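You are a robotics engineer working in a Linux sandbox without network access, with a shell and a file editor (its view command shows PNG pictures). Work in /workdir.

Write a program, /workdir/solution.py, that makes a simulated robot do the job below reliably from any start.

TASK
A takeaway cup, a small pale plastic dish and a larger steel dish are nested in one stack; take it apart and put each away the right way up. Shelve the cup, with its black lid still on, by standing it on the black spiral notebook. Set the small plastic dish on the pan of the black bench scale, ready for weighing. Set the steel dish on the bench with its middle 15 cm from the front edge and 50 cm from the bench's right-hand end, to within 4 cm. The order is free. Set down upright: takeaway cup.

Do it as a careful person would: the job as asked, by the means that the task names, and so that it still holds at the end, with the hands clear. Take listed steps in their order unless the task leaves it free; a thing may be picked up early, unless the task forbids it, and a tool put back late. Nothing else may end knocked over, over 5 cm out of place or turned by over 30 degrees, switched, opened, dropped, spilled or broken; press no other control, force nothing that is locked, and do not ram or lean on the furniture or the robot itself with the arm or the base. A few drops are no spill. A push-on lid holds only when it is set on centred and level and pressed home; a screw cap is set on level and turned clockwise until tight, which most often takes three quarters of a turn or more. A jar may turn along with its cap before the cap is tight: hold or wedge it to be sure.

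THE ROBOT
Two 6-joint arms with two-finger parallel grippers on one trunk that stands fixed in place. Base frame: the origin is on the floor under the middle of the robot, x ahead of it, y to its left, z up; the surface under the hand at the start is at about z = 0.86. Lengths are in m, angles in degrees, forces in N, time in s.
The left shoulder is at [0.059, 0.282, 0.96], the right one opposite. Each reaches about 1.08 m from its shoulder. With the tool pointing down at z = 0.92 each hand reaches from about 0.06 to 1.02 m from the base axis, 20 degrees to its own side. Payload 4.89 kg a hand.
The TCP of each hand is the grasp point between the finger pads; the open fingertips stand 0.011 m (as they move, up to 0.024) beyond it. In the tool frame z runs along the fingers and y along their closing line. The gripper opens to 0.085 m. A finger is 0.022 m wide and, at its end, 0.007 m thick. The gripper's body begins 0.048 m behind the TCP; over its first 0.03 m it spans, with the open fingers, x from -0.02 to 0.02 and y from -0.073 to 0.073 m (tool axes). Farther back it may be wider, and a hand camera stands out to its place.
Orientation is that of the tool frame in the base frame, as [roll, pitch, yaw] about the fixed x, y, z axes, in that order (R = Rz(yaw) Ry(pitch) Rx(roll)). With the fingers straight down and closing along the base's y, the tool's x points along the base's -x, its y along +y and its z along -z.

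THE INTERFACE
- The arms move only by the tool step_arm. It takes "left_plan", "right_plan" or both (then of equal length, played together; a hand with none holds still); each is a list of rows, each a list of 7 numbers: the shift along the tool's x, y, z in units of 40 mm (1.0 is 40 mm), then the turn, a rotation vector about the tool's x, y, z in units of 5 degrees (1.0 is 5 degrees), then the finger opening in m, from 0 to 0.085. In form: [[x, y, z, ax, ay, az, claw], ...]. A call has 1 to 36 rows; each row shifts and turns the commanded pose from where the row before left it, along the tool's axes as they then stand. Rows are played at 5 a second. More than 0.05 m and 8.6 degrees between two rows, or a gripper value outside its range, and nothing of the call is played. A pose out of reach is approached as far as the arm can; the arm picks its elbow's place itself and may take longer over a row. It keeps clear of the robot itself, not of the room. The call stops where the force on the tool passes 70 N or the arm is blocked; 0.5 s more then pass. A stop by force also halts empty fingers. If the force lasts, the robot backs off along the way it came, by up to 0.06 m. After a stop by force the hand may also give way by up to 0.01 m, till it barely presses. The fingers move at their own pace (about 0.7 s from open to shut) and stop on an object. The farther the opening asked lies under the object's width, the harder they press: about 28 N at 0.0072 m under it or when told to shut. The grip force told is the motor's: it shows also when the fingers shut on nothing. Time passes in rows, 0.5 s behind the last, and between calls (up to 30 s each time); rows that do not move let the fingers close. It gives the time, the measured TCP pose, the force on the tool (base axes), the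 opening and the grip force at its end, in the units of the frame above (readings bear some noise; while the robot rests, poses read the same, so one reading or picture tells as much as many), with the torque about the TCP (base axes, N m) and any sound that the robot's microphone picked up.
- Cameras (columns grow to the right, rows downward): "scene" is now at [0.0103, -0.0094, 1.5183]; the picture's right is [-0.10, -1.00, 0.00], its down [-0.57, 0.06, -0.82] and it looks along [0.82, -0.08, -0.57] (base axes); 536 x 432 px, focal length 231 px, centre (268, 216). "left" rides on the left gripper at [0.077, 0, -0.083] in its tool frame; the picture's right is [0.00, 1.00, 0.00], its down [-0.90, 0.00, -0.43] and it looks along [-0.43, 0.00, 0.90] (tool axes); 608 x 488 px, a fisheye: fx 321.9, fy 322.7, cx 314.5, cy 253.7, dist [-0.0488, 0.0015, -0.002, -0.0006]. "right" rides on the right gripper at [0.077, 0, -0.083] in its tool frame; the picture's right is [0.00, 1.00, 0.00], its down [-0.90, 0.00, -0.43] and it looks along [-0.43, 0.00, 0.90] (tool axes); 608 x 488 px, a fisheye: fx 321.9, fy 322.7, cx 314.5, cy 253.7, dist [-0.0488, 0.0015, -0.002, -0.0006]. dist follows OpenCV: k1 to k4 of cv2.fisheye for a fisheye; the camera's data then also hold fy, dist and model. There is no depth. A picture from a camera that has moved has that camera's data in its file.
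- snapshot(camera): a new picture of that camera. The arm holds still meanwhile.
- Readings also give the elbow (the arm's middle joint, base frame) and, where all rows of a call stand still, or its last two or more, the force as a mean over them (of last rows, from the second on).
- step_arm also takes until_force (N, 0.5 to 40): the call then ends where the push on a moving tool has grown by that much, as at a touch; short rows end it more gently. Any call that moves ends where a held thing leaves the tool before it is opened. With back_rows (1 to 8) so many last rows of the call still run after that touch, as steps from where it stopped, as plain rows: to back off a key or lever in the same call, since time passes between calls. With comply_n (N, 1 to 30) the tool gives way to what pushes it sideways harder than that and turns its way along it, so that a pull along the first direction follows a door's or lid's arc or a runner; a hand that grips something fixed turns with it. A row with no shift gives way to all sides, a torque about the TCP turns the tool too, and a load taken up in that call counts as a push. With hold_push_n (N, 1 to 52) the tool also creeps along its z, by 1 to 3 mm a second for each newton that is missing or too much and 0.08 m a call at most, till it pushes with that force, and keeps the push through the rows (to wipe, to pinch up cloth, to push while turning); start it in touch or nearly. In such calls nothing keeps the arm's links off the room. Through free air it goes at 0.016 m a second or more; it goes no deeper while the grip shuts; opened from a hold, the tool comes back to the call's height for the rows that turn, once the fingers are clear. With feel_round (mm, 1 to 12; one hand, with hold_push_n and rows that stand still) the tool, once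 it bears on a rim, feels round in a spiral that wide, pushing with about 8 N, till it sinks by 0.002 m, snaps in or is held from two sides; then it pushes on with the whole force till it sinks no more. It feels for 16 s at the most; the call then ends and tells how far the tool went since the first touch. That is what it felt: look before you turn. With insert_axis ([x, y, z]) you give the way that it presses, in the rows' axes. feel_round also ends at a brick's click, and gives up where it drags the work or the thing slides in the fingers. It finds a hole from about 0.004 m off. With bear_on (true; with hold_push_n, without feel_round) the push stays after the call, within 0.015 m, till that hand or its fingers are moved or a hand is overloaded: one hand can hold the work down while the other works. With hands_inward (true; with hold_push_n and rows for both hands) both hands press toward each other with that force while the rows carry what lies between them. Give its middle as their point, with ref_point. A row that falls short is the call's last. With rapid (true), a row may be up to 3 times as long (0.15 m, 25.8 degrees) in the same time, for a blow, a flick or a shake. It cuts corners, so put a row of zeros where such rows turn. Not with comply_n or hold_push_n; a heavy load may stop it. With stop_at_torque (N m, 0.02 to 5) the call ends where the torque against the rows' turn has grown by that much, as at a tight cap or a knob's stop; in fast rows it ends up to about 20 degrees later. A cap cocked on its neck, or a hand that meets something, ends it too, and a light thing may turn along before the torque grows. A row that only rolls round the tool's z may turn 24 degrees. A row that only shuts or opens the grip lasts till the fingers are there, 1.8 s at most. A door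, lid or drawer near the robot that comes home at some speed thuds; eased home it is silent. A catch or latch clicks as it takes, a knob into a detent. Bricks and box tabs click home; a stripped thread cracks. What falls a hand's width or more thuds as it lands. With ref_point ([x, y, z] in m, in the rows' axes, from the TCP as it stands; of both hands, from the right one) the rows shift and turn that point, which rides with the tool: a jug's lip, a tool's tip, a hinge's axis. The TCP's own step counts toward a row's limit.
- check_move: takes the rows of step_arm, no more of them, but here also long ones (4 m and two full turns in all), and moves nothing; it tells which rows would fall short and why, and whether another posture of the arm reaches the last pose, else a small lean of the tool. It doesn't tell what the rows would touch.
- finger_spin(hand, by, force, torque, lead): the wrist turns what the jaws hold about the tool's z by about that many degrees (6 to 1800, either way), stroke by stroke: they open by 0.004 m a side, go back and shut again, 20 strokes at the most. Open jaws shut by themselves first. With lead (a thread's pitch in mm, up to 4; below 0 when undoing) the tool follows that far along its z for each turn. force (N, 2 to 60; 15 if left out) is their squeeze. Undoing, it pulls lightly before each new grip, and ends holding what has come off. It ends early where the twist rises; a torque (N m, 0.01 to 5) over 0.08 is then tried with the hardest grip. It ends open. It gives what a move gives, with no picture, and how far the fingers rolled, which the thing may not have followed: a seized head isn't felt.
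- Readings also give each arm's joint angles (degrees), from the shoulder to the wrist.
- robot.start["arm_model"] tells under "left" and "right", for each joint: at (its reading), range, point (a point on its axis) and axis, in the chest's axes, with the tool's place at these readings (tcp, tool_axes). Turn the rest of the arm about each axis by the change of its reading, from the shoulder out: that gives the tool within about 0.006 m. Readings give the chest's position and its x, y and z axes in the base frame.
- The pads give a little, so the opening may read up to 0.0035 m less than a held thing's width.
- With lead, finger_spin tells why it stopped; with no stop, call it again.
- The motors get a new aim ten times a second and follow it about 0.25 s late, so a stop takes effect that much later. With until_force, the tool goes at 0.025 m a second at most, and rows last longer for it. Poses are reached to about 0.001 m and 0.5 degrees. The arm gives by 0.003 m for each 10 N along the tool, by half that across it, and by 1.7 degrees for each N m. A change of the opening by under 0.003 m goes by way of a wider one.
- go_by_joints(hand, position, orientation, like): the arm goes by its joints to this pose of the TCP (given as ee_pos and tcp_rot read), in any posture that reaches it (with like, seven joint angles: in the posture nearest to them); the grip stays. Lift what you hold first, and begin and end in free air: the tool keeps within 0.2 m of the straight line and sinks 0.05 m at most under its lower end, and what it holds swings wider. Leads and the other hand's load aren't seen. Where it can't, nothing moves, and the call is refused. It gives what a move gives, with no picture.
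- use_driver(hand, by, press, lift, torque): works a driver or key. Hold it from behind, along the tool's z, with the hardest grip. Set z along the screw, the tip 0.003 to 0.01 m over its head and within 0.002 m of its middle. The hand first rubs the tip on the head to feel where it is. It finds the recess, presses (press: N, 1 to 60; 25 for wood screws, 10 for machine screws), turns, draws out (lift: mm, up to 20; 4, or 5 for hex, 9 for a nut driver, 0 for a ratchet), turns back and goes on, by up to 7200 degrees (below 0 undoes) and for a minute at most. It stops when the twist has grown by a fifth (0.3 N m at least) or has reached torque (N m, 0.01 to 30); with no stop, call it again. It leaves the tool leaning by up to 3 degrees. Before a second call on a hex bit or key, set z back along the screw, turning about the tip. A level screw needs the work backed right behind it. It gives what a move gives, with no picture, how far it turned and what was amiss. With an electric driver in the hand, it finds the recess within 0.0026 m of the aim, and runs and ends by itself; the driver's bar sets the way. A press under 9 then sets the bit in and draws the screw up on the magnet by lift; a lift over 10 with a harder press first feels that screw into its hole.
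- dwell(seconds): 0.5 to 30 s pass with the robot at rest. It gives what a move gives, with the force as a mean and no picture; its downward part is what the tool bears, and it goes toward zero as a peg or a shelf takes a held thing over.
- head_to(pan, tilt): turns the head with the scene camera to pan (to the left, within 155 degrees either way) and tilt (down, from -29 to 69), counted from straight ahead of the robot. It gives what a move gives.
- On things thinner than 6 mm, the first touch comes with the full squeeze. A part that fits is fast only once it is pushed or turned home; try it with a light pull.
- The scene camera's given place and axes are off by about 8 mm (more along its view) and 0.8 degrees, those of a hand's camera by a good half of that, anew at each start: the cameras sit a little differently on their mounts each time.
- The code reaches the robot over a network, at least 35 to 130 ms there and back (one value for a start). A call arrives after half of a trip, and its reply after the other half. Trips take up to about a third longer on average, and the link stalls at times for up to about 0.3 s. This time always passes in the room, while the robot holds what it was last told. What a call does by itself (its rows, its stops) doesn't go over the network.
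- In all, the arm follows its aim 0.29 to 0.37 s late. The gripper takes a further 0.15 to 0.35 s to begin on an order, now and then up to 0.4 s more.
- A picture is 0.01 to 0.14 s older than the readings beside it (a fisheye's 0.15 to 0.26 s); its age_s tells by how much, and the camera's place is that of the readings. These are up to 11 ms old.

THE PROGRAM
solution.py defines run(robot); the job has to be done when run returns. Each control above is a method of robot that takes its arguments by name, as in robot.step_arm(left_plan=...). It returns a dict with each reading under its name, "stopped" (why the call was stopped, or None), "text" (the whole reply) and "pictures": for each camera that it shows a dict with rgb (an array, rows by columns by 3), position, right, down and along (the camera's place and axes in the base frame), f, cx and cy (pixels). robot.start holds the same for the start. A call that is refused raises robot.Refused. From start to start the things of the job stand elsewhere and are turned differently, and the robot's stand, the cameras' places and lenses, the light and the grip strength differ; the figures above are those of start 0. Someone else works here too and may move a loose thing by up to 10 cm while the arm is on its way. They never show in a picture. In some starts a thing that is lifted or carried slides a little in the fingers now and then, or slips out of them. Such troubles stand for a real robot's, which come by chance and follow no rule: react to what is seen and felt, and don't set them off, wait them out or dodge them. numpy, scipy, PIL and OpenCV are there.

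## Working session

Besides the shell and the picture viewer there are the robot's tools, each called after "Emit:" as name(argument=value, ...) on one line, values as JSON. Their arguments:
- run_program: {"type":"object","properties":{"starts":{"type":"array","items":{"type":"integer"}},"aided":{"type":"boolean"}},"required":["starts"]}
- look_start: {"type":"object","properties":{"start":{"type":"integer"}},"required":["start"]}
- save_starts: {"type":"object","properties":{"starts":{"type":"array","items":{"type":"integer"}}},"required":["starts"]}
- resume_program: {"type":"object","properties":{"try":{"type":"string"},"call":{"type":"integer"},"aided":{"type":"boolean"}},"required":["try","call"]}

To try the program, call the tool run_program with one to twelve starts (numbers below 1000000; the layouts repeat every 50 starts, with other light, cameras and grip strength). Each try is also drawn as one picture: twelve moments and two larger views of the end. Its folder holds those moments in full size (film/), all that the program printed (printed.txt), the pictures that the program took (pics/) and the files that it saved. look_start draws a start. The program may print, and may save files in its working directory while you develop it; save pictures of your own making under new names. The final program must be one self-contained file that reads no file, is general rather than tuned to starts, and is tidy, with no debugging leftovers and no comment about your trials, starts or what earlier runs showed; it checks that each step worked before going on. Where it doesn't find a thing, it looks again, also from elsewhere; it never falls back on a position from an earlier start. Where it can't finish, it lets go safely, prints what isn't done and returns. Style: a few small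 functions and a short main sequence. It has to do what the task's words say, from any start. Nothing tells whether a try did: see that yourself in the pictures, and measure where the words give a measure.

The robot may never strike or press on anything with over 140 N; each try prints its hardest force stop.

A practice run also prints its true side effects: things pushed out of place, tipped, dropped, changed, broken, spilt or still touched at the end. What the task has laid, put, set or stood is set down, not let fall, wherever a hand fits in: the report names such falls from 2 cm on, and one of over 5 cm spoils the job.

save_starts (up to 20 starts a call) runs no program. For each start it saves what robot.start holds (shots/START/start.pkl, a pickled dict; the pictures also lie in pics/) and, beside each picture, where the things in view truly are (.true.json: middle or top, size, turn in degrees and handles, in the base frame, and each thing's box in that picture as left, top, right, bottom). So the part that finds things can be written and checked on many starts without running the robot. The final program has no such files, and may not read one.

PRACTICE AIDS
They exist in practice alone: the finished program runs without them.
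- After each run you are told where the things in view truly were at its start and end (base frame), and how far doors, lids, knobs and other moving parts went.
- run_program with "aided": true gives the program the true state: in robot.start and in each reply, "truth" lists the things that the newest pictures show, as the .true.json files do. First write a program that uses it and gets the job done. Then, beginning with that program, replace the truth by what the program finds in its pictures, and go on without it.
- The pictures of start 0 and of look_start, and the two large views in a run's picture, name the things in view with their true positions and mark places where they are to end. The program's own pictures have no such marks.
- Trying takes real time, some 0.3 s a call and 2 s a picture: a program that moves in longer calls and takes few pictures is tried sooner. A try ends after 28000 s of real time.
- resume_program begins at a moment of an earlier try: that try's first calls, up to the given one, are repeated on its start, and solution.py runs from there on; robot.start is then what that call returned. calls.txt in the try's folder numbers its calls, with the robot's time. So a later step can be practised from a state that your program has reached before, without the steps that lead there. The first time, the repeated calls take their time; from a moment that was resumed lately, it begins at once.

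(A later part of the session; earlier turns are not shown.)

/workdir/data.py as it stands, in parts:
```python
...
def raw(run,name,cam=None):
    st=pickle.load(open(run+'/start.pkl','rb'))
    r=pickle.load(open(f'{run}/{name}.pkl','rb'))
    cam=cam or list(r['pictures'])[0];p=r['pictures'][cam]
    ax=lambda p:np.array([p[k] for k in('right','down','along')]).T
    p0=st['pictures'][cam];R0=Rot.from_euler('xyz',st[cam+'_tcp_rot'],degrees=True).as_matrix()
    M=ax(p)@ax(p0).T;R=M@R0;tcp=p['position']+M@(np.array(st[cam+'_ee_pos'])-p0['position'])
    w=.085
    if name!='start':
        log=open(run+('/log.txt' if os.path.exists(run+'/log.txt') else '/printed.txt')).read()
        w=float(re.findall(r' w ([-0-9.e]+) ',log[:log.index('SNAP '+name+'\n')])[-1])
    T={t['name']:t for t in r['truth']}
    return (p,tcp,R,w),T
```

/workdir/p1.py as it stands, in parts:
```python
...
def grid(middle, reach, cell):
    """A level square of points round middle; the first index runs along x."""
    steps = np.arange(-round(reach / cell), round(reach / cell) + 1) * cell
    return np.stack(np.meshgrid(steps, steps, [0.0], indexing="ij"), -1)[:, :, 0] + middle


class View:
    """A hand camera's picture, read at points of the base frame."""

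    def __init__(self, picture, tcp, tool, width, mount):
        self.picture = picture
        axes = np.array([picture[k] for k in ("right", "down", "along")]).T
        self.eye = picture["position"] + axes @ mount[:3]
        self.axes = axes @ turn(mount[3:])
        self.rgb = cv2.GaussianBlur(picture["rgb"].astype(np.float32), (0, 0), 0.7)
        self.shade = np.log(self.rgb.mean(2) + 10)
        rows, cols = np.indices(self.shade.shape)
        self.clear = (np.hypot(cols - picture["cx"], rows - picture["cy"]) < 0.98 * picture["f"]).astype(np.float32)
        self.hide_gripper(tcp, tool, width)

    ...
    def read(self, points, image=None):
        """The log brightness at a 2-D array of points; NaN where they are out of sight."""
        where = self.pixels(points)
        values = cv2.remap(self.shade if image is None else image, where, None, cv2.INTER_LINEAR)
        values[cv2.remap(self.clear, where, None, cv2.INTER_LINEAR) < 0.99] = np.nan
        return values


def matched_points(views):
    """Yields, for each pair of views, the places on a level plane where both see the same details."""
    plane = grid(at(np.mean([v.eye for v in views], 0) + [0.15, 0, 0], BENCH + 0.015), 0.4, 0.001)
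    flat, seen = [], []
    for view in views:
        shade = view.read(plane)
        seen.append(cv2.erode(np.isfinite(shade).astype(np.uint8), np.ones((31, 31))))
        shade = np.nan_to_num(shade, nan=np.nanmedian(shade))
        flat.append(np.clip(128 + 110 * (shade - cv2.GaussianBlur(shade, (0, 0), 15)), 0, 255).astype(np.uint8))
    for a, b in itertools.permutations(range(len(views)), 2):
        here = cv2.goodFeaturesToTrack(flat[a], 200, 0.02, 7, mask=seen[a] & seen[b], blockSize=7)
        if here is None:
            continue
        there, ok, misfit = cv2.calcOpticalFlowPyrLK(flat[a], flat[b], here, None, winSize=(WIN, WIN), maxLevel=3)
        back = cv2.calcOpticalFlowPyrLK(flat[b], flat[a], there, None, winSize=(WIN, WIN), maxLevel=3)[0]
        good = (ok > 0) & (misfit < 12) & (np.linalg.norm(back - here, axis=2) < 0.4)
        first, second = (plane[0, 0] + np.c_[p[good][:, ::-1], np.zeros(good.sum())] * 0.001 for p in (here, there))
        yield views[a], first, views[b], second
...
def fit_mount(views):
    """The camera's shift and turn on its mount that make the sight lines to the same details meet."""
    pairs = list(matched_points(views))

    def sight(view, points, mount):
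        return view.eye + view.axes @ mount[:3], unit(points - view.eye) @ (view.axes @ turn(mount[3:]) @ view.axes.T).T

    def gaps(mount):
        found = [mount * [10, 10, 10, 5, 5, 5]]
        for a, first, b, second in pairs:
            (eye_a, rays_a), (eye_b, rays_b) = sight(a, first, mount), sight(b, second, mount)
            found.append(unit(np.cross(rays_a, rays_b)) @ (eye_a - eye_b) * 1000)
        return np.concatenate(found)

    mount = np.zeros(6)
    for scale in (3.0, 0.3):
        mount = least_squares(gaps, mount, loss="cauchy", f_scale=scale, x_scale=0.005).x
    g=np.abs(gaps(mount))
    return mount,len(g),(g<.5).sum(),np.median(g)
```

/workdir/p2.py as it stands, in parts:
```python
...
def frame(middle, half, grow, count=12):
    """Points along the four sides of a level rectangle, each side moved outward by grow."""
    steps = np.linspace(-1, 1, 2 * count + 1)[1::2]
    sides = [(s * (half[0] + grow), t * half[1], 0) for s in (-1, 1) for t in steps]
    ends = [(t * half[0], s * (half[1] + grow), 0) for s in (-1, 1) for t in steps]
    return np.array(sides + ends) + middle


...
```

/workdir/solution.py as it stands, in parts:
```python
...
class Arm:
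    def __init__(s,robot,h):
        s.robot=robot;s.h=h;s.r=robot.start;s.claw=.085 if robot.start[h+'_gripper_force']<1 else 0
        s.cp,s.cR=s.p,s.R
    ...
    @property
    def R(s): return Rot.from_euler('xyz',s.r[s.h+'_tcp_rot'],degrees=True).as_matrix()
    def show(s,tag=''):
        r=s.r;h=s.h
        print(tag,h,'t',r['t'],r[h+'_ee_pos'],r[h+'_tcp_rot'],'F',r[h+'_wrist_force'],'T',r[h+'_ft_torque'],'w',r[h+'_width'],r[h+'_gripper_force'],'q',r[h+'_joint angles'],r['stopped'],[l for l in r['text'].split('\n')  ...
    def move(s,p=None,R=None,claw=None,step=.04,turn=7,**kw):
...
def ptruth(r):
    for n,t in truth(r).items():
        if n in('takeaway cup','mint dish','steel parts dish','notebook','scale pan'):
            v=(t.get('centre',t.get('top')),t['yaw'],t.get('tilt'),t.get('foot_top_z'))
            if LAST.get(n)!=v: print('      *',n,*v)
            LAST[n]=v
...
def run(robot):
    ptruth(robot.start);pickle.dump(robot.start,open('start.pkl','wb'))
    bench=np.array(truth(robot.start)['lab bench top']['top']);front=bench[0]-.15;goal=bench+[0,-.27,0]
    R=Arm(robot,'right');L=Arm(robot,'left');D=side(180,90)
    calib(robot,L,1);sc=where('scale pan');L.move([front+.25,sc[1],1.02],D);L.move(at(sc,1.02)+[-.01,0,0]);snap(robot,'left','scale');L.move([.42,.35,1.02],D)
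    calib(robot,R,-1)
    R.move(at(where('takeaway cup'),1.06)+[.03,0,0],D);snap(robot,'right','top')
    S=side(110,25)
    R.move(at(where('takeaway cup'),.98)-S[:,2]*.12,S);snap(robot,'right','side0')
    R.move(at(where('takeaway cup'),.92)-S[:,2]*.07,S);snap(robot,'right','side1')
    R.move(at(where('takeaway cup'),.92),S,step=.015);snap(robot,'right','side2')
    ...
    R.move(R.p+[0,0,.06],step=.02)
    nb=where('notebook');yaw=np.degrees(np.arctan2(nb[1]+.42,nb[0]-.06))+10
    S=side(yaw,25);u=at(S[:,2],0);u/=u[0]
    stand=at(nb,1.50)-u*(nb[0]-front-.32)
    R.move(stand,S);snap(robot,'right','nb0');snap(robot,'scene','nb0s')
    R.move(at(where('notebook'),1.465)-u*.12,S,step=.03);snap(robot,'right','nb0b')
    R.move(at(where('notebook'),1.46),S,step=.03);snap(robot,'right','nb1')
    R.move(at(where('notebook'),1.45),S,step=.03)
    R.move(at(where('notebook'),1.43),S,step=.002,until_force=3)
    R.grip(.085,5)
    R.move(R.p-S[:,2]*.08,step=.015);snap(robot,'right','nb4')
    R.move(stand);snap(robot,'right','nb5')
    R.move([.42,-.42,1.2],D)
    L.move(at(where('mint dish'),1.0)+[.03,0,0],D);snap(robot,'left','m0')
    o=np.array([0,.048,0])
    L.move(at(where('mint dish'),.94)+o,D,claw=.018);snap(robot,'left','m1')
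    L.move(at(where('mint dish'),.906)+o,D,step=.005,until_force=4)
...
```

```bash
cd /workdir && cat > final.py <<'EOF'
"""Takes the nested stack apart: cup onto the notebook, plastic dish onto the scale, steel dish onto its spot.

Things are found by fitting their outlines to the hand cameras' pictures. A pose is a place
in the base frame followed by a rotation vector; lengths are in metres.
"""
import copy
import itertools
from collections import namedtuple

import cv2
import numpy as np
from scipy.optimize import least_squares
from scipy.spatial.transform import Rotation

BENCH, SHELF = 0.86, 1.386  # heights of their tops
FREE_DEPTH = 0.32  # this far behind the bench's front edge a hand still passes the shelf
STEEL_SPOT = np.array([0.15, 0.50, 0.0])  # from the bench's front right corner
OPEN = 0.085
ATTEMPTS = 7


class Trouble(Exception):
    """A step did not go as meant."""


# Geometry

def at(point, z):
    return np.array([point[0], point[1], z])


def turn(rotvec):
    return Rotation.from_rotvec(rotvec).as_matrix()


def unit(vectors):
    return vectors / np.linalg.norm(vectors, axis=-1, keepdims=True)


def apart(a, b):
    return np.linalg.norm(a[:3] - b[:3])


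def pointing(heading, dip):
    """Tool axes with the fingers toward heading and down by dip (degrees), the camera on top."""
    return Rotation.from_euler("xyz", [180, dip - 90, heading], degrees=True).as_matrix()


def grid(middle, reach, cell):
    """A level square of points round middle; the first index runs along x."""
    steps = np.arange(-round(reach / cell), round(reach / cell) + 1) * cell
    return np.stack(np.meshgrid(steps, steps, [0.0], indexing="ij"), -1)[:, :, 0] + middle


def ring(radius, z=0.0, count=48):
    angles = np.arange(count) * 2 * np.pi / count
    return np.c_[radius * np.cos(angles), radius * np.sin(angles), np.full(count, z)]


def frame(middle, half, grow, count=12):
    """Points along the four sides of a level rectangle, each side moved outward by grow."""
    steps = np.linspace(-1, 1, 2 * count + 1)[1::2]
    sides = [(s * (half[0] + grow), t * half[1], 0) for s in (-1, 1) for t in steps]
    ends = [(t * half[0], s * (half[1] + grow), 0) for s in (-1, 1) for t in steps]
    return np.array(sides + ends) + middle


# The things. An outline is two matching sets of points, on the darker and the lighter side of a thing's edges.

def groove(radius, z, gap, count):
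    return [np.vstack([ring(radius + step, z, count) for step in (-off, off)]) for off in (0, gap + 0.001)]


def lid_outline(gap, sight):
    behind = (sight @ ring(1).T + 0.038 > -0.55 * sight[:, 2:])[..., None]  # there the raised top hides the skirt
    edges = [np.where(behind, ring(0.031 + step, 0.013), ring(0.038 + step)) for step in (-gap, gap)]
    lines = [np.tile(line, (len(sight), 1, 1)) for line in groove(0.0235, 0.012, gap, 16)]
    return np.concatenate([edges, lines], 2)


def plastic_outline(gap, _):
    return groove(0.0485, 0, 1.5 * gap, 48)[::-1]


def steel_outline(gap, _):
    return np.hstack([[ring(0.074 - gap), ring(0.074 + gap)], groove(0.062, -0.028, gap, 32)])


def notebook_outline(gap, _):
    return [frame(0, (0.105, 0.074), step) for step in (-gap, gap)]


def scale_outline(gap, _):
    return [np.vstack([frame((-0.015, 0, -0.003), (0.0775, 0.062), step),
                       *(frame((-0.078, key, 0), (0.007, 0.012), -step, 2) for key in (-0.03, 0.03))])
            for step in (-gap, gap)]


def corner_outline(gap, _):
    along = np.arange(0.01, 0.46, 0.01)
    return [np.array([(t, step, 0) for t in along[:35]] + [(step, t, 0) for t in along]) for step in (-gap, gap)]


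# heights and turns (degrees) are searched in steps of cell; play is the further freedom in height, lean and turn;
# least is the match needed. A shiny thing's edges may be dark or light.
Thing = namedtuple("Thing", "name outline heights turns cell play least shiny", defaults=[False])
CUP = Thing("cup", lid_outline, (0.932, 0.95, 1.465), (0,), 0.004, (0.006, 0, 0), 0.5)
PLASTIC = Thing("plastic dish", plastic_outline, (0.882, 0.896, 0.911), (0,), 0.004, (0.006, 0.15, 0), 0.5)
STEEL = Thing("steel dish", steel_outline, (0.902,), (0,), 0.003, (0.002, 0.04, 0), 0.35, shiny=True)
NOTEBOOK = Thing("notebook", notebook_outline, (1.399,), range(0, 180, 8), 0.008, (0, 0, 0.05), 0.45)
SCALE = Thing("scale", scale_outline, (0.889,), range(-30, 31, 10), 0.006, (0, 0, 0.06), 0.62)
CORNER = Thing("bench corner", corner_outline, (BENCH,), (0,), 0.007, (0, 0, 0.02), 0.65)

# foot is the way from a thing's outline down to its base; widths are what the shut fingers may read on it.
Grip = namedtuple("Grip", "opening approach lift foot widths")
GRIPS = {CUP: Grip(OPEN, 0.08, 0.06, 0.072, (0.045, 0.072)),
         PLASTIC: Grip(0.016, 0.04, 0.043, 0.022, (0.002, 0.012)),
         STEEL: Grip(0.025, 0.04, 0.018, 0.042, (0.002, 0.012))}


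# Seeing

class View:
    """A hand camera's picture, read at points of the base frame."""

    def __init__(self, picture, place, tool, width, mount):
        self.shot = picture, place, tool, width
        axes = np.array([picture[k] for k in ("right", "down", "along")]).T
        self.eye = picture["position"] + axes @ mount[:3]
        self.axes = axes @ turn(mount[3:])
        self.colour = np.log(cv2.GaussianBlur(picture["rgb"].astype(np.float32), (0, 0), 0.7) + 10)
        self.shade = self.colour.mean(2)
        rows, cols = np.indices(self.shade.shape)
        self.clear = np.float32(np.hypot(cols - picture["cx"], rows - picture["cy"]) < 0.98 * picture["f"])
        for part in hand_parts(width):
            hull = cv2.convexHull(self.pixels(place + part @ tool.T).round().astype(np.int32))
            cv2.fillConvexPoly(self.clear, hull, 0)
            cv2.polylines(self.clear, [hull], True, 0, 9)

    def pixels(self, points):
        lens = self.shot[0]
        x, y, z = np.moveaxis(np.float32((points - self.eye) @ self.axes), -1, 0)
        off = np.hypot(x, y) + 1e-9
        angle = np.minimum(np.arctan2(off, z), 1.6)
        bent = angle * np.polyval([*lens["dist"][::-1], 1], angle ** 2) / off
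        return np.float32(np.stack([lens["cx"] + lens["f"] * x * bent, lens["cy"] + lens["fy"] * y * bent], -1))

    def read(self, points, image=None):
        """The log brightness at a 2-D array of points; NaN where they are out of sight."""
        where = self.pixels(points)
        values = cv2.remap(self.shade if image is None else image, where, None, cv2.INTER_LINEAR)
        values[cv2.remap(self.clear, where, None, cv2.INTER_LINEAR) < 0.99] = np.nan
        return values

    def likeness(self, sample):
        """This view, shaded by how near its colours come to that at the sample points."""
        off = self.colour - np.nanmedian(self.read(sample[None], self.colour), (0, 1))
        view = copy.copy(self)
        view.shade = np.exp(-((off[..., 0] - off[..., 2]) / 0.07) ** 2 - (off.mean(2) / 0.5) ** 2)
        return view


def hand_parts(width):
    """Yields the corners (tool frame) of what blocks the camera's view: palm, fingers and a cup between them."""
    yield np.array(list(itertools.product((0, 0.036), (-0.04, 0.04), (-0.06, -0.08))))
    inner, tip = width / 2, 0.024 - 1.8 * width ** 2
    pad = (inner, tip), (inner + 0.010, tip), (inner + 0.018, tip - 0.04), (inner, tip - 0.04)
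    links = (inner, tip - 0.036), (inner + 0.033, tip - 0.042), (0.075, -0.07), (0.0, -0.08)
    for side, (profile, top) in itertools.product((-1, 1), ((pad, 0.012), (links, 0.02))):
        yield np.array([(x, side * y, z) for x in (-0.012, top) for y, z in profile])
    if GRIPS[CUP].widths[0] < width < GRIPS[CUP].widths[1]:
        yield np.vstack([ring(0.046, 0.026), ring(0.036, 0.048)]) @ pointing(0, 26)


def matched_points(views):
    """Yields, for each pair of views, the places on a level plane where both see the same details."""
    plane = grid(at(np.mean([view.eye for view in views], 0) + [0.15, 0, 0], BENCH + 0.015), 0.4, 0.001)
    flat, seen = [], []
    for view in views:
        shade = view.read(plane)
        seen.append(cv2.erode(np.uint8(np.isfinite(shade)), np.ones((31, 31))))
        shade = np.nan_to_num(shade, nan=np.nanmedian(shade))
        flat.append(np.uint8(np.clip(128 + 110 * (shade - cv2.GaussianBlur(shade, (0, 0), 15)), 0, 255)))
    for a, b in itertools.permutations(range(len(views)), 2):
        here = cv2.goodFeaturesToTrack(flat[a], 200, 0.02, 7, mask=seen[a] & seen[b], blockSize=7)
        if here is not None:
            there, ok, misfit = cv2.calcOpticalFlowPyrLK(flat[a], flat[b], here, None, winSize=(15, 15))
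            back = cv2.calcOpticalFlowPyrLK(flat[b], flat[a], there, None, winSize=(15, 15))[0]
            good = (ok > 0) & (misfit < 12) & (np.linalg.norm(back - here, axis=2) < 0.4)
            yield [(views[k], plane[0, 0] + cells[good] @ [[0, 0.001, 0], [0.001, 0, 0]])
                   for k, cells in ((a, here), (b, there))]


def fit_mount(views):
    """The camera's shift and turn on its mount that make the sight lines to the same details meet."""
    pairs = list(matched_points(views))

    def gaps(mount):
        found = [mount * [10, 10, 10, 5, 5, 5]]
        for pair in pairs:
            eyes = [view.eye + view.axes @ mount[:3] for view, _ in pair]
            rays = [(points - view.eye) @ view.axes @ turn(-mount[3:]) @ view.axes.T for view, points in pair]
            found.append(unit(np.cross(*rays)) @ (eyes[0] - eyes[1]) * 1000)
        return np.concatenate(found)

    mount = np.zeros(6)
    for scale in (3.0, 0.3):
        mount = least_squares(gaps, mount, loss="cauchy", f_scale=scale, x_scale=0.005).x
    if np.sum(np.abs(gaps(mount)) < 0.5) < 60:
        raise Trouble("too few details to calibrate a hand camera")
    return mount


def match(views, thing, poses, gap):
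    """How well the thing's outline follows edges in the views at each pose; 1 at best."""
    axes = turn(-poses[:, 3:])
    steps = []
    for view in views:
        outline = thing.outline(gap, poses[:, :3] - view.eye)
        dark, light = (view.read(poses[:, None, :3] + points @ axes) for points in outline)
        steps.append(light - dark)
    steps = np.tanh(np.hstack(steps) / (0.12 if thing.shiny else 0.2))
    if thing.shiny:
        steps = steps * np.roll(steps, 1, 1)
    return np.nansum(steps, 1) / np.maximum(np.isfinite(steps).sum(1), 0.6 * steps.shape[1])


def refine(views, thing, pose):
    """The best match near the pose, and its pose."""
    random = np.random.default_rng(0)
    height, lean, spin = thing.play
    play = np.array([thing.cell, thing.cell, height, lean, lean, spin])
    for gap, spread in ((0.8, 2), (0.6, 1.5), (0.4, 1.5), (0.4, 0.8), (0.4, 0.4), (0.4, 0.2)):
        poses = pose + random.normal(size=(600, 6)) * random.random((600, 1)) * play * spread
        pose = poses[np.argmax(match(views, thing, poses, gap * thing.cell))]
    return match(views, thing, pose[None], 0.6 * thing.cell)[0], pose


def locate(views, thing, near, reach):
    """The pose of the thing within reach of near, as the views show it."""
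    places = grid(at(near, 0), reach, thing.cell).reshape(-1, 3)
    poses = np.vstack([np.pad(places, ((0, 0), (0, 3))) + [0, 0, z, 0, 0, np.radians(spin)]
                       for z in thing.heights if abs(z - near[2]) < 0.3 for spin in thing.turns])
    parts = np.array_split(poses, len(poses) // 2000 + 1)
    scores = np.concatenate([match(views, thing, part, thing.cell) for part in parts])
    found = []
    for _ in range(3):
        best = poses[np.argmax(scores)]
        found.append(refine(views, thing, best))
        scores[np.linalg.norm(poses[:, :2] - best[:2], axis=1) < 0.015] = -1
    score, pose = max(found, key=lambda candidate: candidate[0])
    if score < thing.least:
        raise Trouble(f"the {thing.name} is not to be seen")
    return pose


# Moving

class Arm:
    def __init__(self, robot, hand, rest):
        self.robot, self.hand, self.rest = robot, hand, rest
        self.opening = OPEN
        self.mount = np.zeros(6)
        self.free_x = np.inf
        self.note(robot.start)

    def note(self, reply):
        self.place = np.array(reply[self.hand + "_ee_pos"])
        self.tool = Rotation.from_euler("xyz", reply[self.hand + "_tcp_rot"], degrees=True).as_matrix()
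        self.width = reply[self.hand + "_width"]

    def play(self, place, tool, shares, **options):
        """Plays rows that end at these shares of the straight way to the pose; tells why they stopped, if they did."""
        shift, spin = self.tool.T @ (place - self.place), Rotation.from_matrix(self.tool.T @ tool).as_rotvec()
        rows = [(np.r_[turn(-spin * a) @ shift / 0.04, np.degrees(spin) / 5] * (b - a)).tolist() + [self.opening]
                for a, b in zip(shares, shares[1:])]
        for first in range(0, len(rows), 36):
            reply = self.robot.step_arm(**{self.hand + "_plan": rows[first:first + 36]}, **options)
            self.note(reply)
            if reply["stopped"]:
                return reply["stopped"]
        return None

    def move(self, place, tool):
        angle = np.degrees(Rotation.from_matrix(self.tool.T @ tool).magnitude())
        count = 4 + int(max(apart(place, self.place) / 0.03, angle / 5))
        stopped = self.play(place, tool, np.r_[np.sin(np.linspace(0, np.pi / 2, count)) ** 2, 1, 1])
        if stopped or apart(place, self.place) > 0.02:
            raise Trouble(stopped or f"the {self.hand} hand did not get there")

    def touch(self, place, step, force):
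        """Goes slowly toward the place until something pushes back."""
        self.play(place, self.tool, np.linspace(0, 1, 2 + int(apart(place, self.place) / step)), until_force=force)

    def grip(self, opening):
        self.opening = opening
        self.play(self.place, self.tool, np.zeros(6))

    def holds(self, thing):
        return self.opening == 0 and GRIPS[thing].widths[0] < self.width < GRIPS[thing].widths[1]

    def off_shelf(self, place):
        """A place over the shelf, drawn back to before its front edge."""
        way = pointing(shelf_heading(place), 0)[:, 2]
        return place - way * max(place[0] - self.free_x, 0) / way[0]

    def travel(self, place, tool):
        """Moves to the pose, round the shelf where that lies between."""
        if self.place[2] > SHELF > place[2]:
            self.move(self.off_shelf(self.place), self.tool)
        if self.place[2] < SHELF < place[2]:
            self.move(self.off_shelf(place), tool)
        self.move(place, tool)

    def look(self):
        picture = self.robot.snapshot(camera=self.hand)["pictures"][self.hand]
        return View(picture, self.place, self.tool, self.width, self.mount)


def shelf_heading(place):
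    """The heading (degrees) in which the right hand reaches over the shelf with its wrist clear of the edge."""
    return np.clip(np.degrees(np.arctan2(place[1] + 0.42, place[0] - 0.06)) + 13, 15, 50)


def viewpoint(arm, place):
    """The hand's pose for a look at the place."""
    if place[2] > SHELF:
        return arm.off_shelf(at(place, SHELF + 0.14)), pointing(shelf_heading(place), 26)
    if arm.hand == "right":
        return at(place, BENCH + 0.2) + [0.04, -0.11, 0], pointing(110, 45)
    return at(place, BENCH + 0.155) + [0.03, 0, 0], pointing(180, 90)


def hold(thing, pose, side):
    """The hand's pose on the thing: round the cup under its lid, or on a dish's left (side 1) or right (-1) wall."""
    if thing is CUP:
        return pose[:3] - [0, 0, 0.029], pointing(shelf_heading(pose) if pose[2] > SHELF else 110, 26)
    radius, above, flare = (0.047, 0.012, 0) if thing is PLASTIC else (0.074, 0.003, np.radians(20))
    lean = turn(pose[3:])
    return pose[:3] + lean @ [0, side * radius, above], lean @ turn([-side * flare, 0, 0]) @ pointing(180, 90)


# The job. seen holds the pose at which each thing was last seen or left.

def calibrate(arm, y):
    """Fits the hand camera's mount to views of the bench from several sides, and returns these views."""
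    views = [arm.look()]
    for x, z, heading, dip in ((0.48, 1.12, 235, 90), (0.48, 1.1, 125, 90), (0.48, 1.08, 180, 110), (0.4, 1.08, 180, 70)):
        arm.move(np.array([x, y, z]), pointing(heading, dip))
        views.append(arm.look())
    arm.move(*arm.rest)
    arm.mount = fit_mount([View(*view.shot, np.zeros(6)) for view in views])
    return [View(*view.shot, arm.mount) for view in views]


def survey(seen, left, right, attempt):
    """Finds the bench's corner, the stack and the scale; the notebook is to be sought on the shelf above."""
    y = 0.16 + 0.05 * (attempt % 3)
    left_views, right_views = calibrate(left, y), calibrate(right, -y)
    seen[CUP] = seen[PLASTIC] = seen[STEEL] = locate(right_views, CUP, [0.45, -0.1, BENCH], 0.3)
    stack = at(seen[CUP], BENCH)
    bench_views = [view.likeness(stack + ring(0.12)) for view in right_views]
    seen[CORNER] = locate(bench_views, CORNER, stack - [0.3, 0.3, 0], 0.3)
    seen[SCALE] = locate(left_views, SCALE, seen[CORNER][:3] + [0.45, 0.6, 0], 0.25)
    seen[NOTEBOOK] = at(seen[CORNER], SHELF) + [0.55, 0.2, 0.01]
    right.free_x = seen[CORNER][0] + FREE_DEPTH
    return True


def find(seen, arm, thing):
    """Looks for the thing from two places near where it was, then from places round about."""
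    arm.opening = OPEN
    for k, (x, y) in enumerate(((0, 0), (-0.08, 0), (0, -0.08), (0.05, 0.05))):
        views = []
        for side in (-0.03, 0.03):
            arm.travel(*viewpoint(arm, seen[thing][:3] + [x, y + side, 0]))
            views.append(arm.look())
        try:
            seen[thing] = locate(views, thing, seen[thing], 0.25 if k or thing is NOTEBOOK else 0.13)
            return
        except Trouble as trouble:
            print(f"{trouble} from here")
    raise Trouble(f"the {thing.name} was not found")


def goal(seen, thing, support):
    """The pose that the thing is to end in."""
    place = seen[support][:3] + [0, 0, GRIPS[thing].foot]
    if support is CORNER:
        place += turn(seen[CORNER][3:]) @ STEEL_SPOT
    if support is NOTEBOOK:
        place[0] -= np.clip(place[0] - seen[CORNER][0] - 0.58, 0, 0.025)  # keeps the wrist before the shelf's edge
    return np.r_[place, 0, 0, 0]


def pick_up(arm, thing, place):
    """Closes in on the thing from the approach pose, grips it and lifts it."""
    arm.touch(place, 0.005, 4)
    if apart(arm.place, place) > 0.007:
        raise Trouble(f"the fingers met something on their way to the {thing.name}")
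    arm.grip(0.0)
    if not arm.holds(thing):
        raise Trouble(f"the fingers did not close on the {thing.name}")
    arm.move(arm.place + [0, 0, GRIPS[thing].lift], arm.tool)


def carry(arm, thing, place, tool):
    """Brings the held thing to just over the hand's place; on the bench by way of its free front strip."""
    over = place + [0, 0, 0.02]
    if max(arm.place[2], over[2]) < SHELF:
        lane, level = min(arm.place[0], over[0]), max(arm.place[2], over[2])
        for stop in np.array([[lane, arm.place[1], level], [lane, over[1], level], at(over, level)]):
            if apart(stop, arm.place) > 0.01:
                arm.move(stop, tool)
    arm.travel(over, tool)
    if not arm.holds(thing):
        raise Trouble(f"the {thing.name} slipped out")


def follow(seen, arm, thing, support, side):
    """Carries the thing toward its support until a look from close by shows that this has stayed put."""
    for _ in range(3):
        before = seen[support]
        place, tool = hold(thing, goal(seen, thing, support), side)
        short = 0.16 * unit(at(tool[:, 2], 0)) if thing is CUP else 0  # the cup hides what is right under it
        carry(arm, thing, place - short, tool)
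        seen[support] = locate([arm.look()], support, before, 0.13)
        if apart(seen[support], before) < 0.02:
            return
    raise Trouble(f"the {support.name} was not seen twice in the same place")


def set_down(arm, thing, place, tool):
    carry(arm, thing, place, tool)
    for _ in range(2):
        arm.touch(place - [0, 0, 0.02], 0.002, 4 if thing is STEEL else 3)
        if arm.place[2] < place[2] + 0.007:
            return


def transfer(seen, arm, thing, support, side):
    """Takes the thing to its goal. In trouble it is put back; the hand always ends empty and drawn back."""
    grip, origin = GRIPS[thing], seen[thing]
    place, tool = hold(thing, origin, side)
    arm.opening = grip.opening
    arm.travel(place - grip.approach * tool[:, 2], tool)
    if apart(locate([arm.look()], thing, origin, 0.02), origin) > 0.008:
        raise Trouble(f"the {thing.name} is not where it was")
    try:
        pick_up(arm, thing, place)
        if support is not CORNER:
            follow(seen, arm, thing, support, side)
        set_down(arm, thing, *hold(thing, goal(seen, thing, support), side))
    except Trouble:
        if arm.holds(thing):
            arm.move(arm.place + [0, 0, 0.01], arm.tool)
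            carry(arm, thing, place + [0, 0, grip.lift - 0.02], tool)
            set_down(arm, thing, place, tool)
        raise
    finally:
        left_at = arm.place + arm.tool @ tool.T @ (origin[:3] - place)
        on_shelf = left_at[2] > SHELF and left_at[0] > arm.free_x + 0.06
        seen[thing] = at(left_at, (SHELF if on_shelf else BENCH) + grip.foot)
        arm.grip(grip.opening)
        arm.move(arm.place - grip.approach * arm.tool[:, 2], arm.tool)


def put_away(seen, arm, thing, support, tolerance, attempt):
    """True if the thing is seen at its goal; else it is taken there, by its other side at each attempt."""
    if support is not CORNER:
        find(seen, arm, support)
    find(seen, arm, thing)
    if apart(seen[thing], goal(seen, thing, support)) < tolerance:
        return True
    transfer(seen, arm, thing, support, (-1) ** attempt)
    return False


def withdraw(arm, _):
    arm.travel(*arm.rest)
    return True


def persist(step, *arguments):
    """Repeats the step until it tells that it is done."""
    for attempt in range(ATTEMPTS):
        try:
            if step(*arguments, attempt):
                return True
        except Trouble as trouble:
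            print(trouble)
    return False


def run(robot):
    left = Arm(robot, "left", rest=(np.array([0.42, 0.4, 1.02]), pointing(180, 90)))
    right = Arm(robot, "right", rest=(np.array([0.42, -0.45, 1.2]), pointing(110, 60)))
    jobs = [(right, CUP, NOTEBOOK, 0.025), (left, PLASTIC, SCALE, 0.008), (left, STEEL, CORNER, 0.015)]
    seen = {}
    pending = jobs * 2  # the second round sees that each thing is still in its place
    able = persist(survey, seen, left, right)
    while able and pending:
        arm = pending[0][0]
        able = persist(put_away, seen, *pending[0])
        if able:
            pending.pop(0)
        able = persist(withdraw, arm) and able
    for name in dict.fromkeys(job[1].name for job in pending):
        print(f"Not done or not confirmed: putting the {name} away.")
EOF
cat > harness.py <<'EOF'


# ---- development harness (not part of the final program)
import pickle as _pk, time as _tm
np.set_printoptions(precision=4, suppress=True, linewidth=220)
_LOG = open('log.txt', 'w', buffering=1)
_TRUTH = {}
_LAST = {}
_N = [0]
def _log(*a): _print(*a, file=_LOG)
_print = print
def print(*a): _print(*a); _log('PRINT', *a)
def _truth(r):
    for t in r.get('truth') or []:
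        n = t['name']; _TRUTH[n] = t
        if n in ('takeaway cup', 'mint dish', 'steel parts dish', 'notebook', 'scale pan'):
            v = (t.get('centre', t.get('top')), t['yaw'], t.get('tilt'), t.get('foot_top_z'))
            if _LAST.get(n) != v: _log('      *', n, *v)
            _LAST[n] = v
class _Robot:
    def __init__(s, r): s.r = r; s.start = r.start; s.Refused = r.Refused; _truth(r.start)
    def step_arm(s, **k):
        r = s.r.step_arm(**k); h = 'left' if 'left_plan' in k else 'right'; _N[0] += 1
        _log('#%d' % _N[0], h, 'n', len(k[h + '_plan']), 'U' if 'until_force' in k else '', 't', r['t'], r[h + '_ee_pos'], r[h + '_tcp_rot'], 'F', r[h + '_wrist_force'], 'w', r[h + '_width'], r[h + '_gripper_force'], 'q', r[h + '_joint angles'], (r['stopped'] or '')[:75]); _truth(r)
        return r
    def snapshot(s, **k):
        r = s.r.snapshot(**k); _N[0] += 1; _truth(r); r['pictures'][k['camera']]['n'] = _N[0]
        return r
_refine = refine; _SC = []
def refine(v, t, p):
    r = _refine(v, t, p); _SC.append(r); return r
_locate = locate
_TN = {'cup': 'takeaway cup', 'plastic dish': 'mint dish', 'steel dish': 'steel parts dish', 'notebook': 'notebook', 'scale': 'scale pan', 'bench corner': 'lab bench top'}
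def locate(views, thing, near, reach):
    _SC.clear(); t = _tm.process_time()
    try: return _locate(views, thing, near, reach)
    finally:
        f = sorted(_SC, key=lambda a: -a[0]); T = _TRUTH.get(_TN[thing.name]); e = ''
        if T:
            c = np.array(T.get('centre', T.get('top'))) - (np.array([.15, .77, 0]) if thing is CORNER else 0); e = 'err %.1f %.1f' % tuple((f[0][1] - np.r_[c, 0, 0, 0])[:2] * 1000)
        o = max([a[0] for a in f if apart(a[1], f[0][1]) > .015] + [0])
        _log('LOC', thing.name.replace(' ', '_'), 'nv', len(views), 'score %.2f other %.2f' % (f[0][0], o), f[0][1], e, '%.1fs' % (_tm.process_time() - t))
        _pk.dump(dict(shots=[({**v.shot[0], 'rgb': cv2.imencode('.png', v.shot[0]['rgb'])[1]}, *v.shot[1:]) for v in views], mounts=dict(_M), thing=thing.name, near=near, reach=reach, truth=T, pose=f[0][1]), open('loc_%03d_%s.pkl' % (_N[0], thing.name.split()[0]), 'wb'))
_M = {}
_calibrate = calibrate
def calibrate(arm, y):
    v = _calibrate(arm, y); _M[arm.hand] = arm.mount; _log('MOUNT', arm.hand, arm.mount); return v
_run = run
def run(robot): _run(_Robot(robot))
EOF
cat final.py harness.py > solution.py; python -c "
import final,explib,numpy as np
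print(np.allclose(final.pointing(110,25),explib.side(110,25)),np.allclose(final.pointing(180,110),explib.side(180,110)))"
```

```text
True True
```

Emit:
run_program(starts=[7,19,30], aided=true)

```text
start 7: the program ran to its end; ended at 272 s after 139 calls; force stops 0; side effects: none; picture: runs/007_start7/film.png
truly, at the start (base frame, m): takeaway cup middle [0.35, -0.07, 0.915], turned -90.0 degrees; notebook middle [0.721, -0.199, 1.392], turned -114.0 degrees; mint dish middle [0.35, -0.07, 0.885], turned -90.0 degrees; scale pan top [0.705, 0.19, 0.889], turned -90.0 degrees; steel parts dish middle [0.35, -0.07, 0.881], turned -90.0 degrees; lab bench top top [0.35, 0.4, 0.86], turned -90.0 degrees; 220 ohm resistor strip middle [0.78, 0.299, 1.399], turned -90.0 degrees; bottom second small parts cabinet drawer middle [0.785, 0.299, 1.415], slid to 0.0 (shut 0.0, open 0.125); 330 ohm resistor strip middle [0.79, 0.201, 1.399], turned -85.0 degrees; bottom third small parts cabinet drawer middle [0.785, 0.202, 1.415], slid to 0.0 (shut 0.0, open 0.125); cell test button middle [0.53, 0.358, 0.891], slid to -0.0 (shut 0.0, open 0.002); tester spring contact middle [0.505, 0.395, 0.894], slid to -0.0 (shut 0.0, open 0.005); flux remover bottle trigger middle [0.81, -0.199, 1.04], turned to -0.0 degrees (shut 0.0, open 20.0); rechargeable aa cell middle [0.515, 0.285, 0.867], turned -18.0 degrees; rechargeable aa cell middle [0.5, 0.25, 0.867], turned 8.0 degrees; scale power button middle [0.627, 0.22, 0.888], slid to -0.0 (shut 0.0, open 0.002)
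truly, at the end (base frame, m): takeaway cup middle [0.725, -0.198, 1.436], turned -169.0 degrees; notebook middle [0.721, -0.199, 1.392], turned -114.0 degrees; mint dish middle [0.701, 0.19, 0.9], turned -88.0 degrees; scale pan top [0.705, 0.19, 0.889], turned -90.0 degrees; steel parts dish middle [0.354, 0.136, 0.881], turned -91.0 degrees; lab bench top top [0.35, 0.4, 0.86], turned -90.0 degrees; tester spring contact middle [0.505, 0.395, 0.894], slid to -0.0 (shut 0.0, open 0.005); cell test button middle [0.53, 0.358, 0.891], slid to -0.0 (shut 0.0, open 0.002); cell tester middle [0.53, 0.38, 0.88], turned -90.0 degrees; 680 ohm resistor strip middle [0.5, 0.48, 0.861], turned -73.0 degrees; rechargeable aa cell middle [0.515, 0.285, 0.867], turned -18.0 degrees; rechargeable aa cell middle [0.5, 0.25, 0.867], turned 8.0 degrees; insulating tape middle [0.58, 0.49, 0.869], turned -90.0 degrees; rechargeable aa cell middle [0.495, 0.195, 0.867], turned 40.0 degrees; charger spring contact middle [0.665, 0.38, 0.896], slid to -0.0 (shut 0.0, open 0.005); rechargeable aa cell middle [0.55, 0.21, 0.867], turned -65.0 degrees
truly, parts that move: bottom second small parts cabinet drawer slides from 0 (shut) to 125 (open) mm: 0 at the start, 0 to 0 on the way, 0 at the end; bottom third small parts cabinet drawer slides from 0 (shut) to 125 (open) mm: 0 at the start, 0 to 0 on the way, 0 at the end; cell test button slides from 0 (shut) to 2 (open) mm: -0 at the start, -0 to -0 on the way, -0 at the end; tester spring contact slides from 0 (shut) to 5 (open) mm: -0 at the start, -0 to -0 on the way, -0 at the end; flux remover bottle trigger turns from 0 (shut) to 20 (open) degrees: -0 at the start, -0 to -0 on the way, -0 at the end; scale power button slides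 from 0 (shut) to 2 (open) mm: -0 at the start, -0 to -0 on the way, -0 at the end; scale tare button slides from 0 (shut) to 2 (open) mm: -0 at the start, -0 to -0 on the way, -0 at the end; charger spring contact slides from 0 (shut) to 5 (open) mm: -0 at the start, -0 to -0 on the way, -0 at the end
the fingers met something on their way to the plastic dish

start 19: the program ran to its end; ended at 249 s after 126 calls; force stops 0; side effects: none; picture: runs/007_start19/film.png
truly, at the start (base frame, m): takeaway cup middle [0.35, -0.12, 0.915], turned -90.0 degrees; notebook middle [0.814, -0.216, 1.392], turned 90.0 degrees; mint dish middle [0.35, -0.12, 0.885], turned -90.0 degrees; scale pan top [0.705, 0.14, 0.889], turned -90.0 degrees; steel parts dish middle [0.35, -0.12, 0.881], turned -90.0 degrees; lab bench top top [0.35, 0.35, 0.86], turned -90.0 degrees; 100 ohm resistor strip middle [0.77, 0.345, 1.399], turned -95.0 degrees; 220 ohm resistor strip middle [0.78, 0.249, 1.399], turned -90.0 degrees; bottom second small parts cabinet drawer middle [0.785, 0.249, 1.415], slid to 0.0 (shut 0.0, open 0.125); bottom left small parts cabinet drawer middle [0.785, 0.346, 1.415], slid to 0.0 (shut 0.0, open 0.125); cell test button middle [0.53, 0.308, 0.891], slid to -0.0 (shut 0.0, open 0.002); tester spring contact middle [0.505, 0.345, 0.894], slid to -0.0 (shut 0.0, open 0.005); 330 ohm resistor strip middle [0.79, 0.151, 1.399], turned -85.0 degrees; flux remover bottle trigger middle [0.81, -0.249, 1.04], turned to -0.0 degrees (shut 0.0, open 20.0); bottom third small parts cabinet drawer middle [0.785, 0.152, 1.415], slid to 0.0 (shut 0.0, open 0.125); lid middle [0.352, -0.12, 0.955], turned -90.0 degrees
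truly, at the end (base frame, m): takeaway cup middle [0.787, -0.214, 1.436], turned -171.0 degrees; notebook middle [0.814, -0.216, 1.392], turned 90.0 degrees; mint dish middle [0.703, 0.143, 0.9], turned -92.0 degrees; scale pan top [0.705, 0.14, 0.889], turned -90.0 degrees; steel parts dish middle [0.354, 0.086, 0.881], turned -90.0 degrees; lab bench top top [0.35, 0.35, 0.86], turned -90.0 degrees; tester spring contact middle [0.505, 0.345, 0.894], slid to -0.0 (shut 0.0, open 0.005); 680 ohm resistor strip middle [0.5, 0.43, 0.861], turned -73.0 degrees; cell test button middle [0.53, 0.308, 0.891], slid to -0.0 (shut 0.0, open 0.002); cell tester middle [0.53, 0.33, 0.88], turned -90.0 degrees; insulating tape middle [0.58, 0.44, 0.869], turned -90.0 degrees; rechargeable aa cell middle [0.515, 0.235, 0.867], turned -18.0 degrees; pliers middle [0.513, 0.578, 0.868], turned -80.0 degrees; rechargeable aa cell middle [0.5, 0.2, 0.867], turned 8.0 degrees; charger spring contact middle [0.665, 0.33, 0.896], slid to -0.0 (shut 0.0, open 0.005); fume fan switch middle [0.666, 0.47, 0.882], turned to -12.0 degrees (shut -12.0, open 12.0)
truly, parts that move: bottom second small parts cabinet drawer slides from 0 (shut) to 125 (open) mm: 0 at the start, 0 to 0 on the way, 0 at the end; bottom left small parts cabinet drawer slides from 0 (shut) to 125 (open) mm: 0 at the start, 0 to 0 on the way, 0 at the end; cell test button slides from 0 (shut) to 2 (open) mm: -0 at the start, -0 to -0 on the way, -0 at the end; tester spring contact slides from 0 (shut) to 5 (open) mm: -0 at the start, -0 to -0 on the way, -0 at the end; flux remover bottle trigger turns from 0 (shut) to 20 (open) degrees: -0 at the start, -0 to -0 on the way, -0 at the end; bottom third small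 parts cabinet drawer slides from 0 (shut) to 125 (open) mm: 0 at the start, 0 to 0 on the way, 0 at the end; scale power button slides from 0 (shut) to 2 (open) mm: -0 at the start, -0 to -0 on the way, -0 at the end; scale tare button slides from 0 (shut) to 2 (open) mm: -0 at the start, -0 to -0 on the way, -0 at the end

start 30: the program ran to its end; ended at 294 s after 150 calls; force stops 0; side effects: none; picture: runs/007_start30/film.png
truly, at the start (base frame, m): takeaway cup middle [0.4, -0.07, 0.915], turned -90.0 degrees; notebook middle [0.823, -0.087, 1.392], turned 55.0 degrees; mint dish middle [0.4, -0.07, 0.885], turned -90.0 degrees; scale pan top [0.755, 0.19, 0.889], turned -90.0 degrees; steel parts dish middle [0.4, -0.07, 0.881], turned -90.0 degrees; lab bench top top [0.4, 0.4, 0.86], turned -90.0 degrees; cell test button middle [0.58, 0.358, 0.891], slid to -0.0 (shut 0.0, open 0.002); tester spring contact middle [0.555, 0.395, 0.894], slid to -0.0 (shut 0.0, open 0.005); 220 ohm resistor strip middle [0.83, 0.299, 1.399], turned -90.0 degrees; lid middle [0.402, -0.07, 0.955], turned -90.0 degrees; rechargeable aa cell middle [0.55, 0.25, 0.867], turned 8.0 degrees; rechargeable aa cell middle [0.565, 0.285, 0.867], turned -18.0 degrees; bottom second small parts cabinet drawer middle [0.835, 0.299, 1.415], slid to 0.0 (shut 0.0, open 0.125); cell tester middle [0.58, 0.38, 0.88], turned -90.0 degrees; rechargeable aa cell middle [0.545, 0.195, 0.867], turned 40.0 degrees; 330 ohm resistor strip middle [0.84, 0.201, 1.399], turned -85.0 degrees
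truly, at the end (base frame, m): takeaway cup middle [0.825, -0.085, 1.436], turned -164.0 degrees; notebook middle [0.823, -0.087, 1.392], turned 55.0 degrees; mint dish middle [0.755, 0.193, 0.9], turned -91.0 degrees; scale pan top [0.755, 0.19, 0.889], turned -90.0 degrees; steel parts dish middle [0.404, 0.136, 0.881], turned -91.0 degrees; lab bench top top [0.4, 0.4, 0.86], turned -90.0 degrees; tester spring contact middle [0.555, 0.395, 0.894], slid to -0.0 (shut 0.0, open 0.005); cell test button middle [0.58, 0.358, 0.891], slid to -0.0 (shut 0.0, open 0.002); cell tester middle [0.58, 0.38, 0.88], turned -90.0 degrees; 680 ohm resistor strip middle [0.55, 0.48, 0.861], turned -73.0 degrees; rechargeable aa cell middle [0.565, 0.285, 0.867], turned -18.0 degrees; rechargeable aa cell middle [0.55, 0.25, 0.867], turned 8.0 degrees; insulating tape middle [0.63, 0.49, 0.869], turned -90.0 degrees; rechargeable aa cell middle [0.545, 0.195, 0.867], turned 40.0 degrees; rechargeable aa cell middle [0.6, 0.21, 0.867], turned -65.0 degrees; pliers middle [0.563, 0.628, 0.868], turned -80.0 degrees
truly, parts that move: cell test button slides from 0 (shut) to 2 (open) mm: -0 at the start, -0 to -0 on the way, -0 at the end; tester spring contact slides from 0 (shut) to 5 (open) mm: -0 at the start, -0 to -0 on the way, -0 at the end; bottom second small parts cabinet drawer slides from 0 (shut) to 125 (open) mm: 0 at the start, 0 to 0 on the way, 0 at the end; scale tare button slides from 0 (shut) to 2 (open) mm: -0 at the start, -0 to -0 on the way, -0 at the end; scale power button slides from 0 (shut) to 2 (open) mm: -0 at the start, -0 to -0 on the way, -0 at the end; fan rotor turns from 0 (shut) to 360 (open) degrees: 0 at the start, 0 to 0 on the way, 0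 at the end; third right small parts cabinet drawer slides from 0 (shut) to 125 (open) mm: 0 at the start, 0 to 0 on the way, 0 at the end; bottom right small parts cabinet drawer slides from 0 (shut) to 125 (open) mm: 0 at the start, 0 to 0 on the way, 0 at the end
the cup is not to be seen from here
stopped in row 9 (left hand): the held thing left the tool; the commanded pose is now the measured one
the cup is not to be seen from here
the scale is not to be seen from here
```

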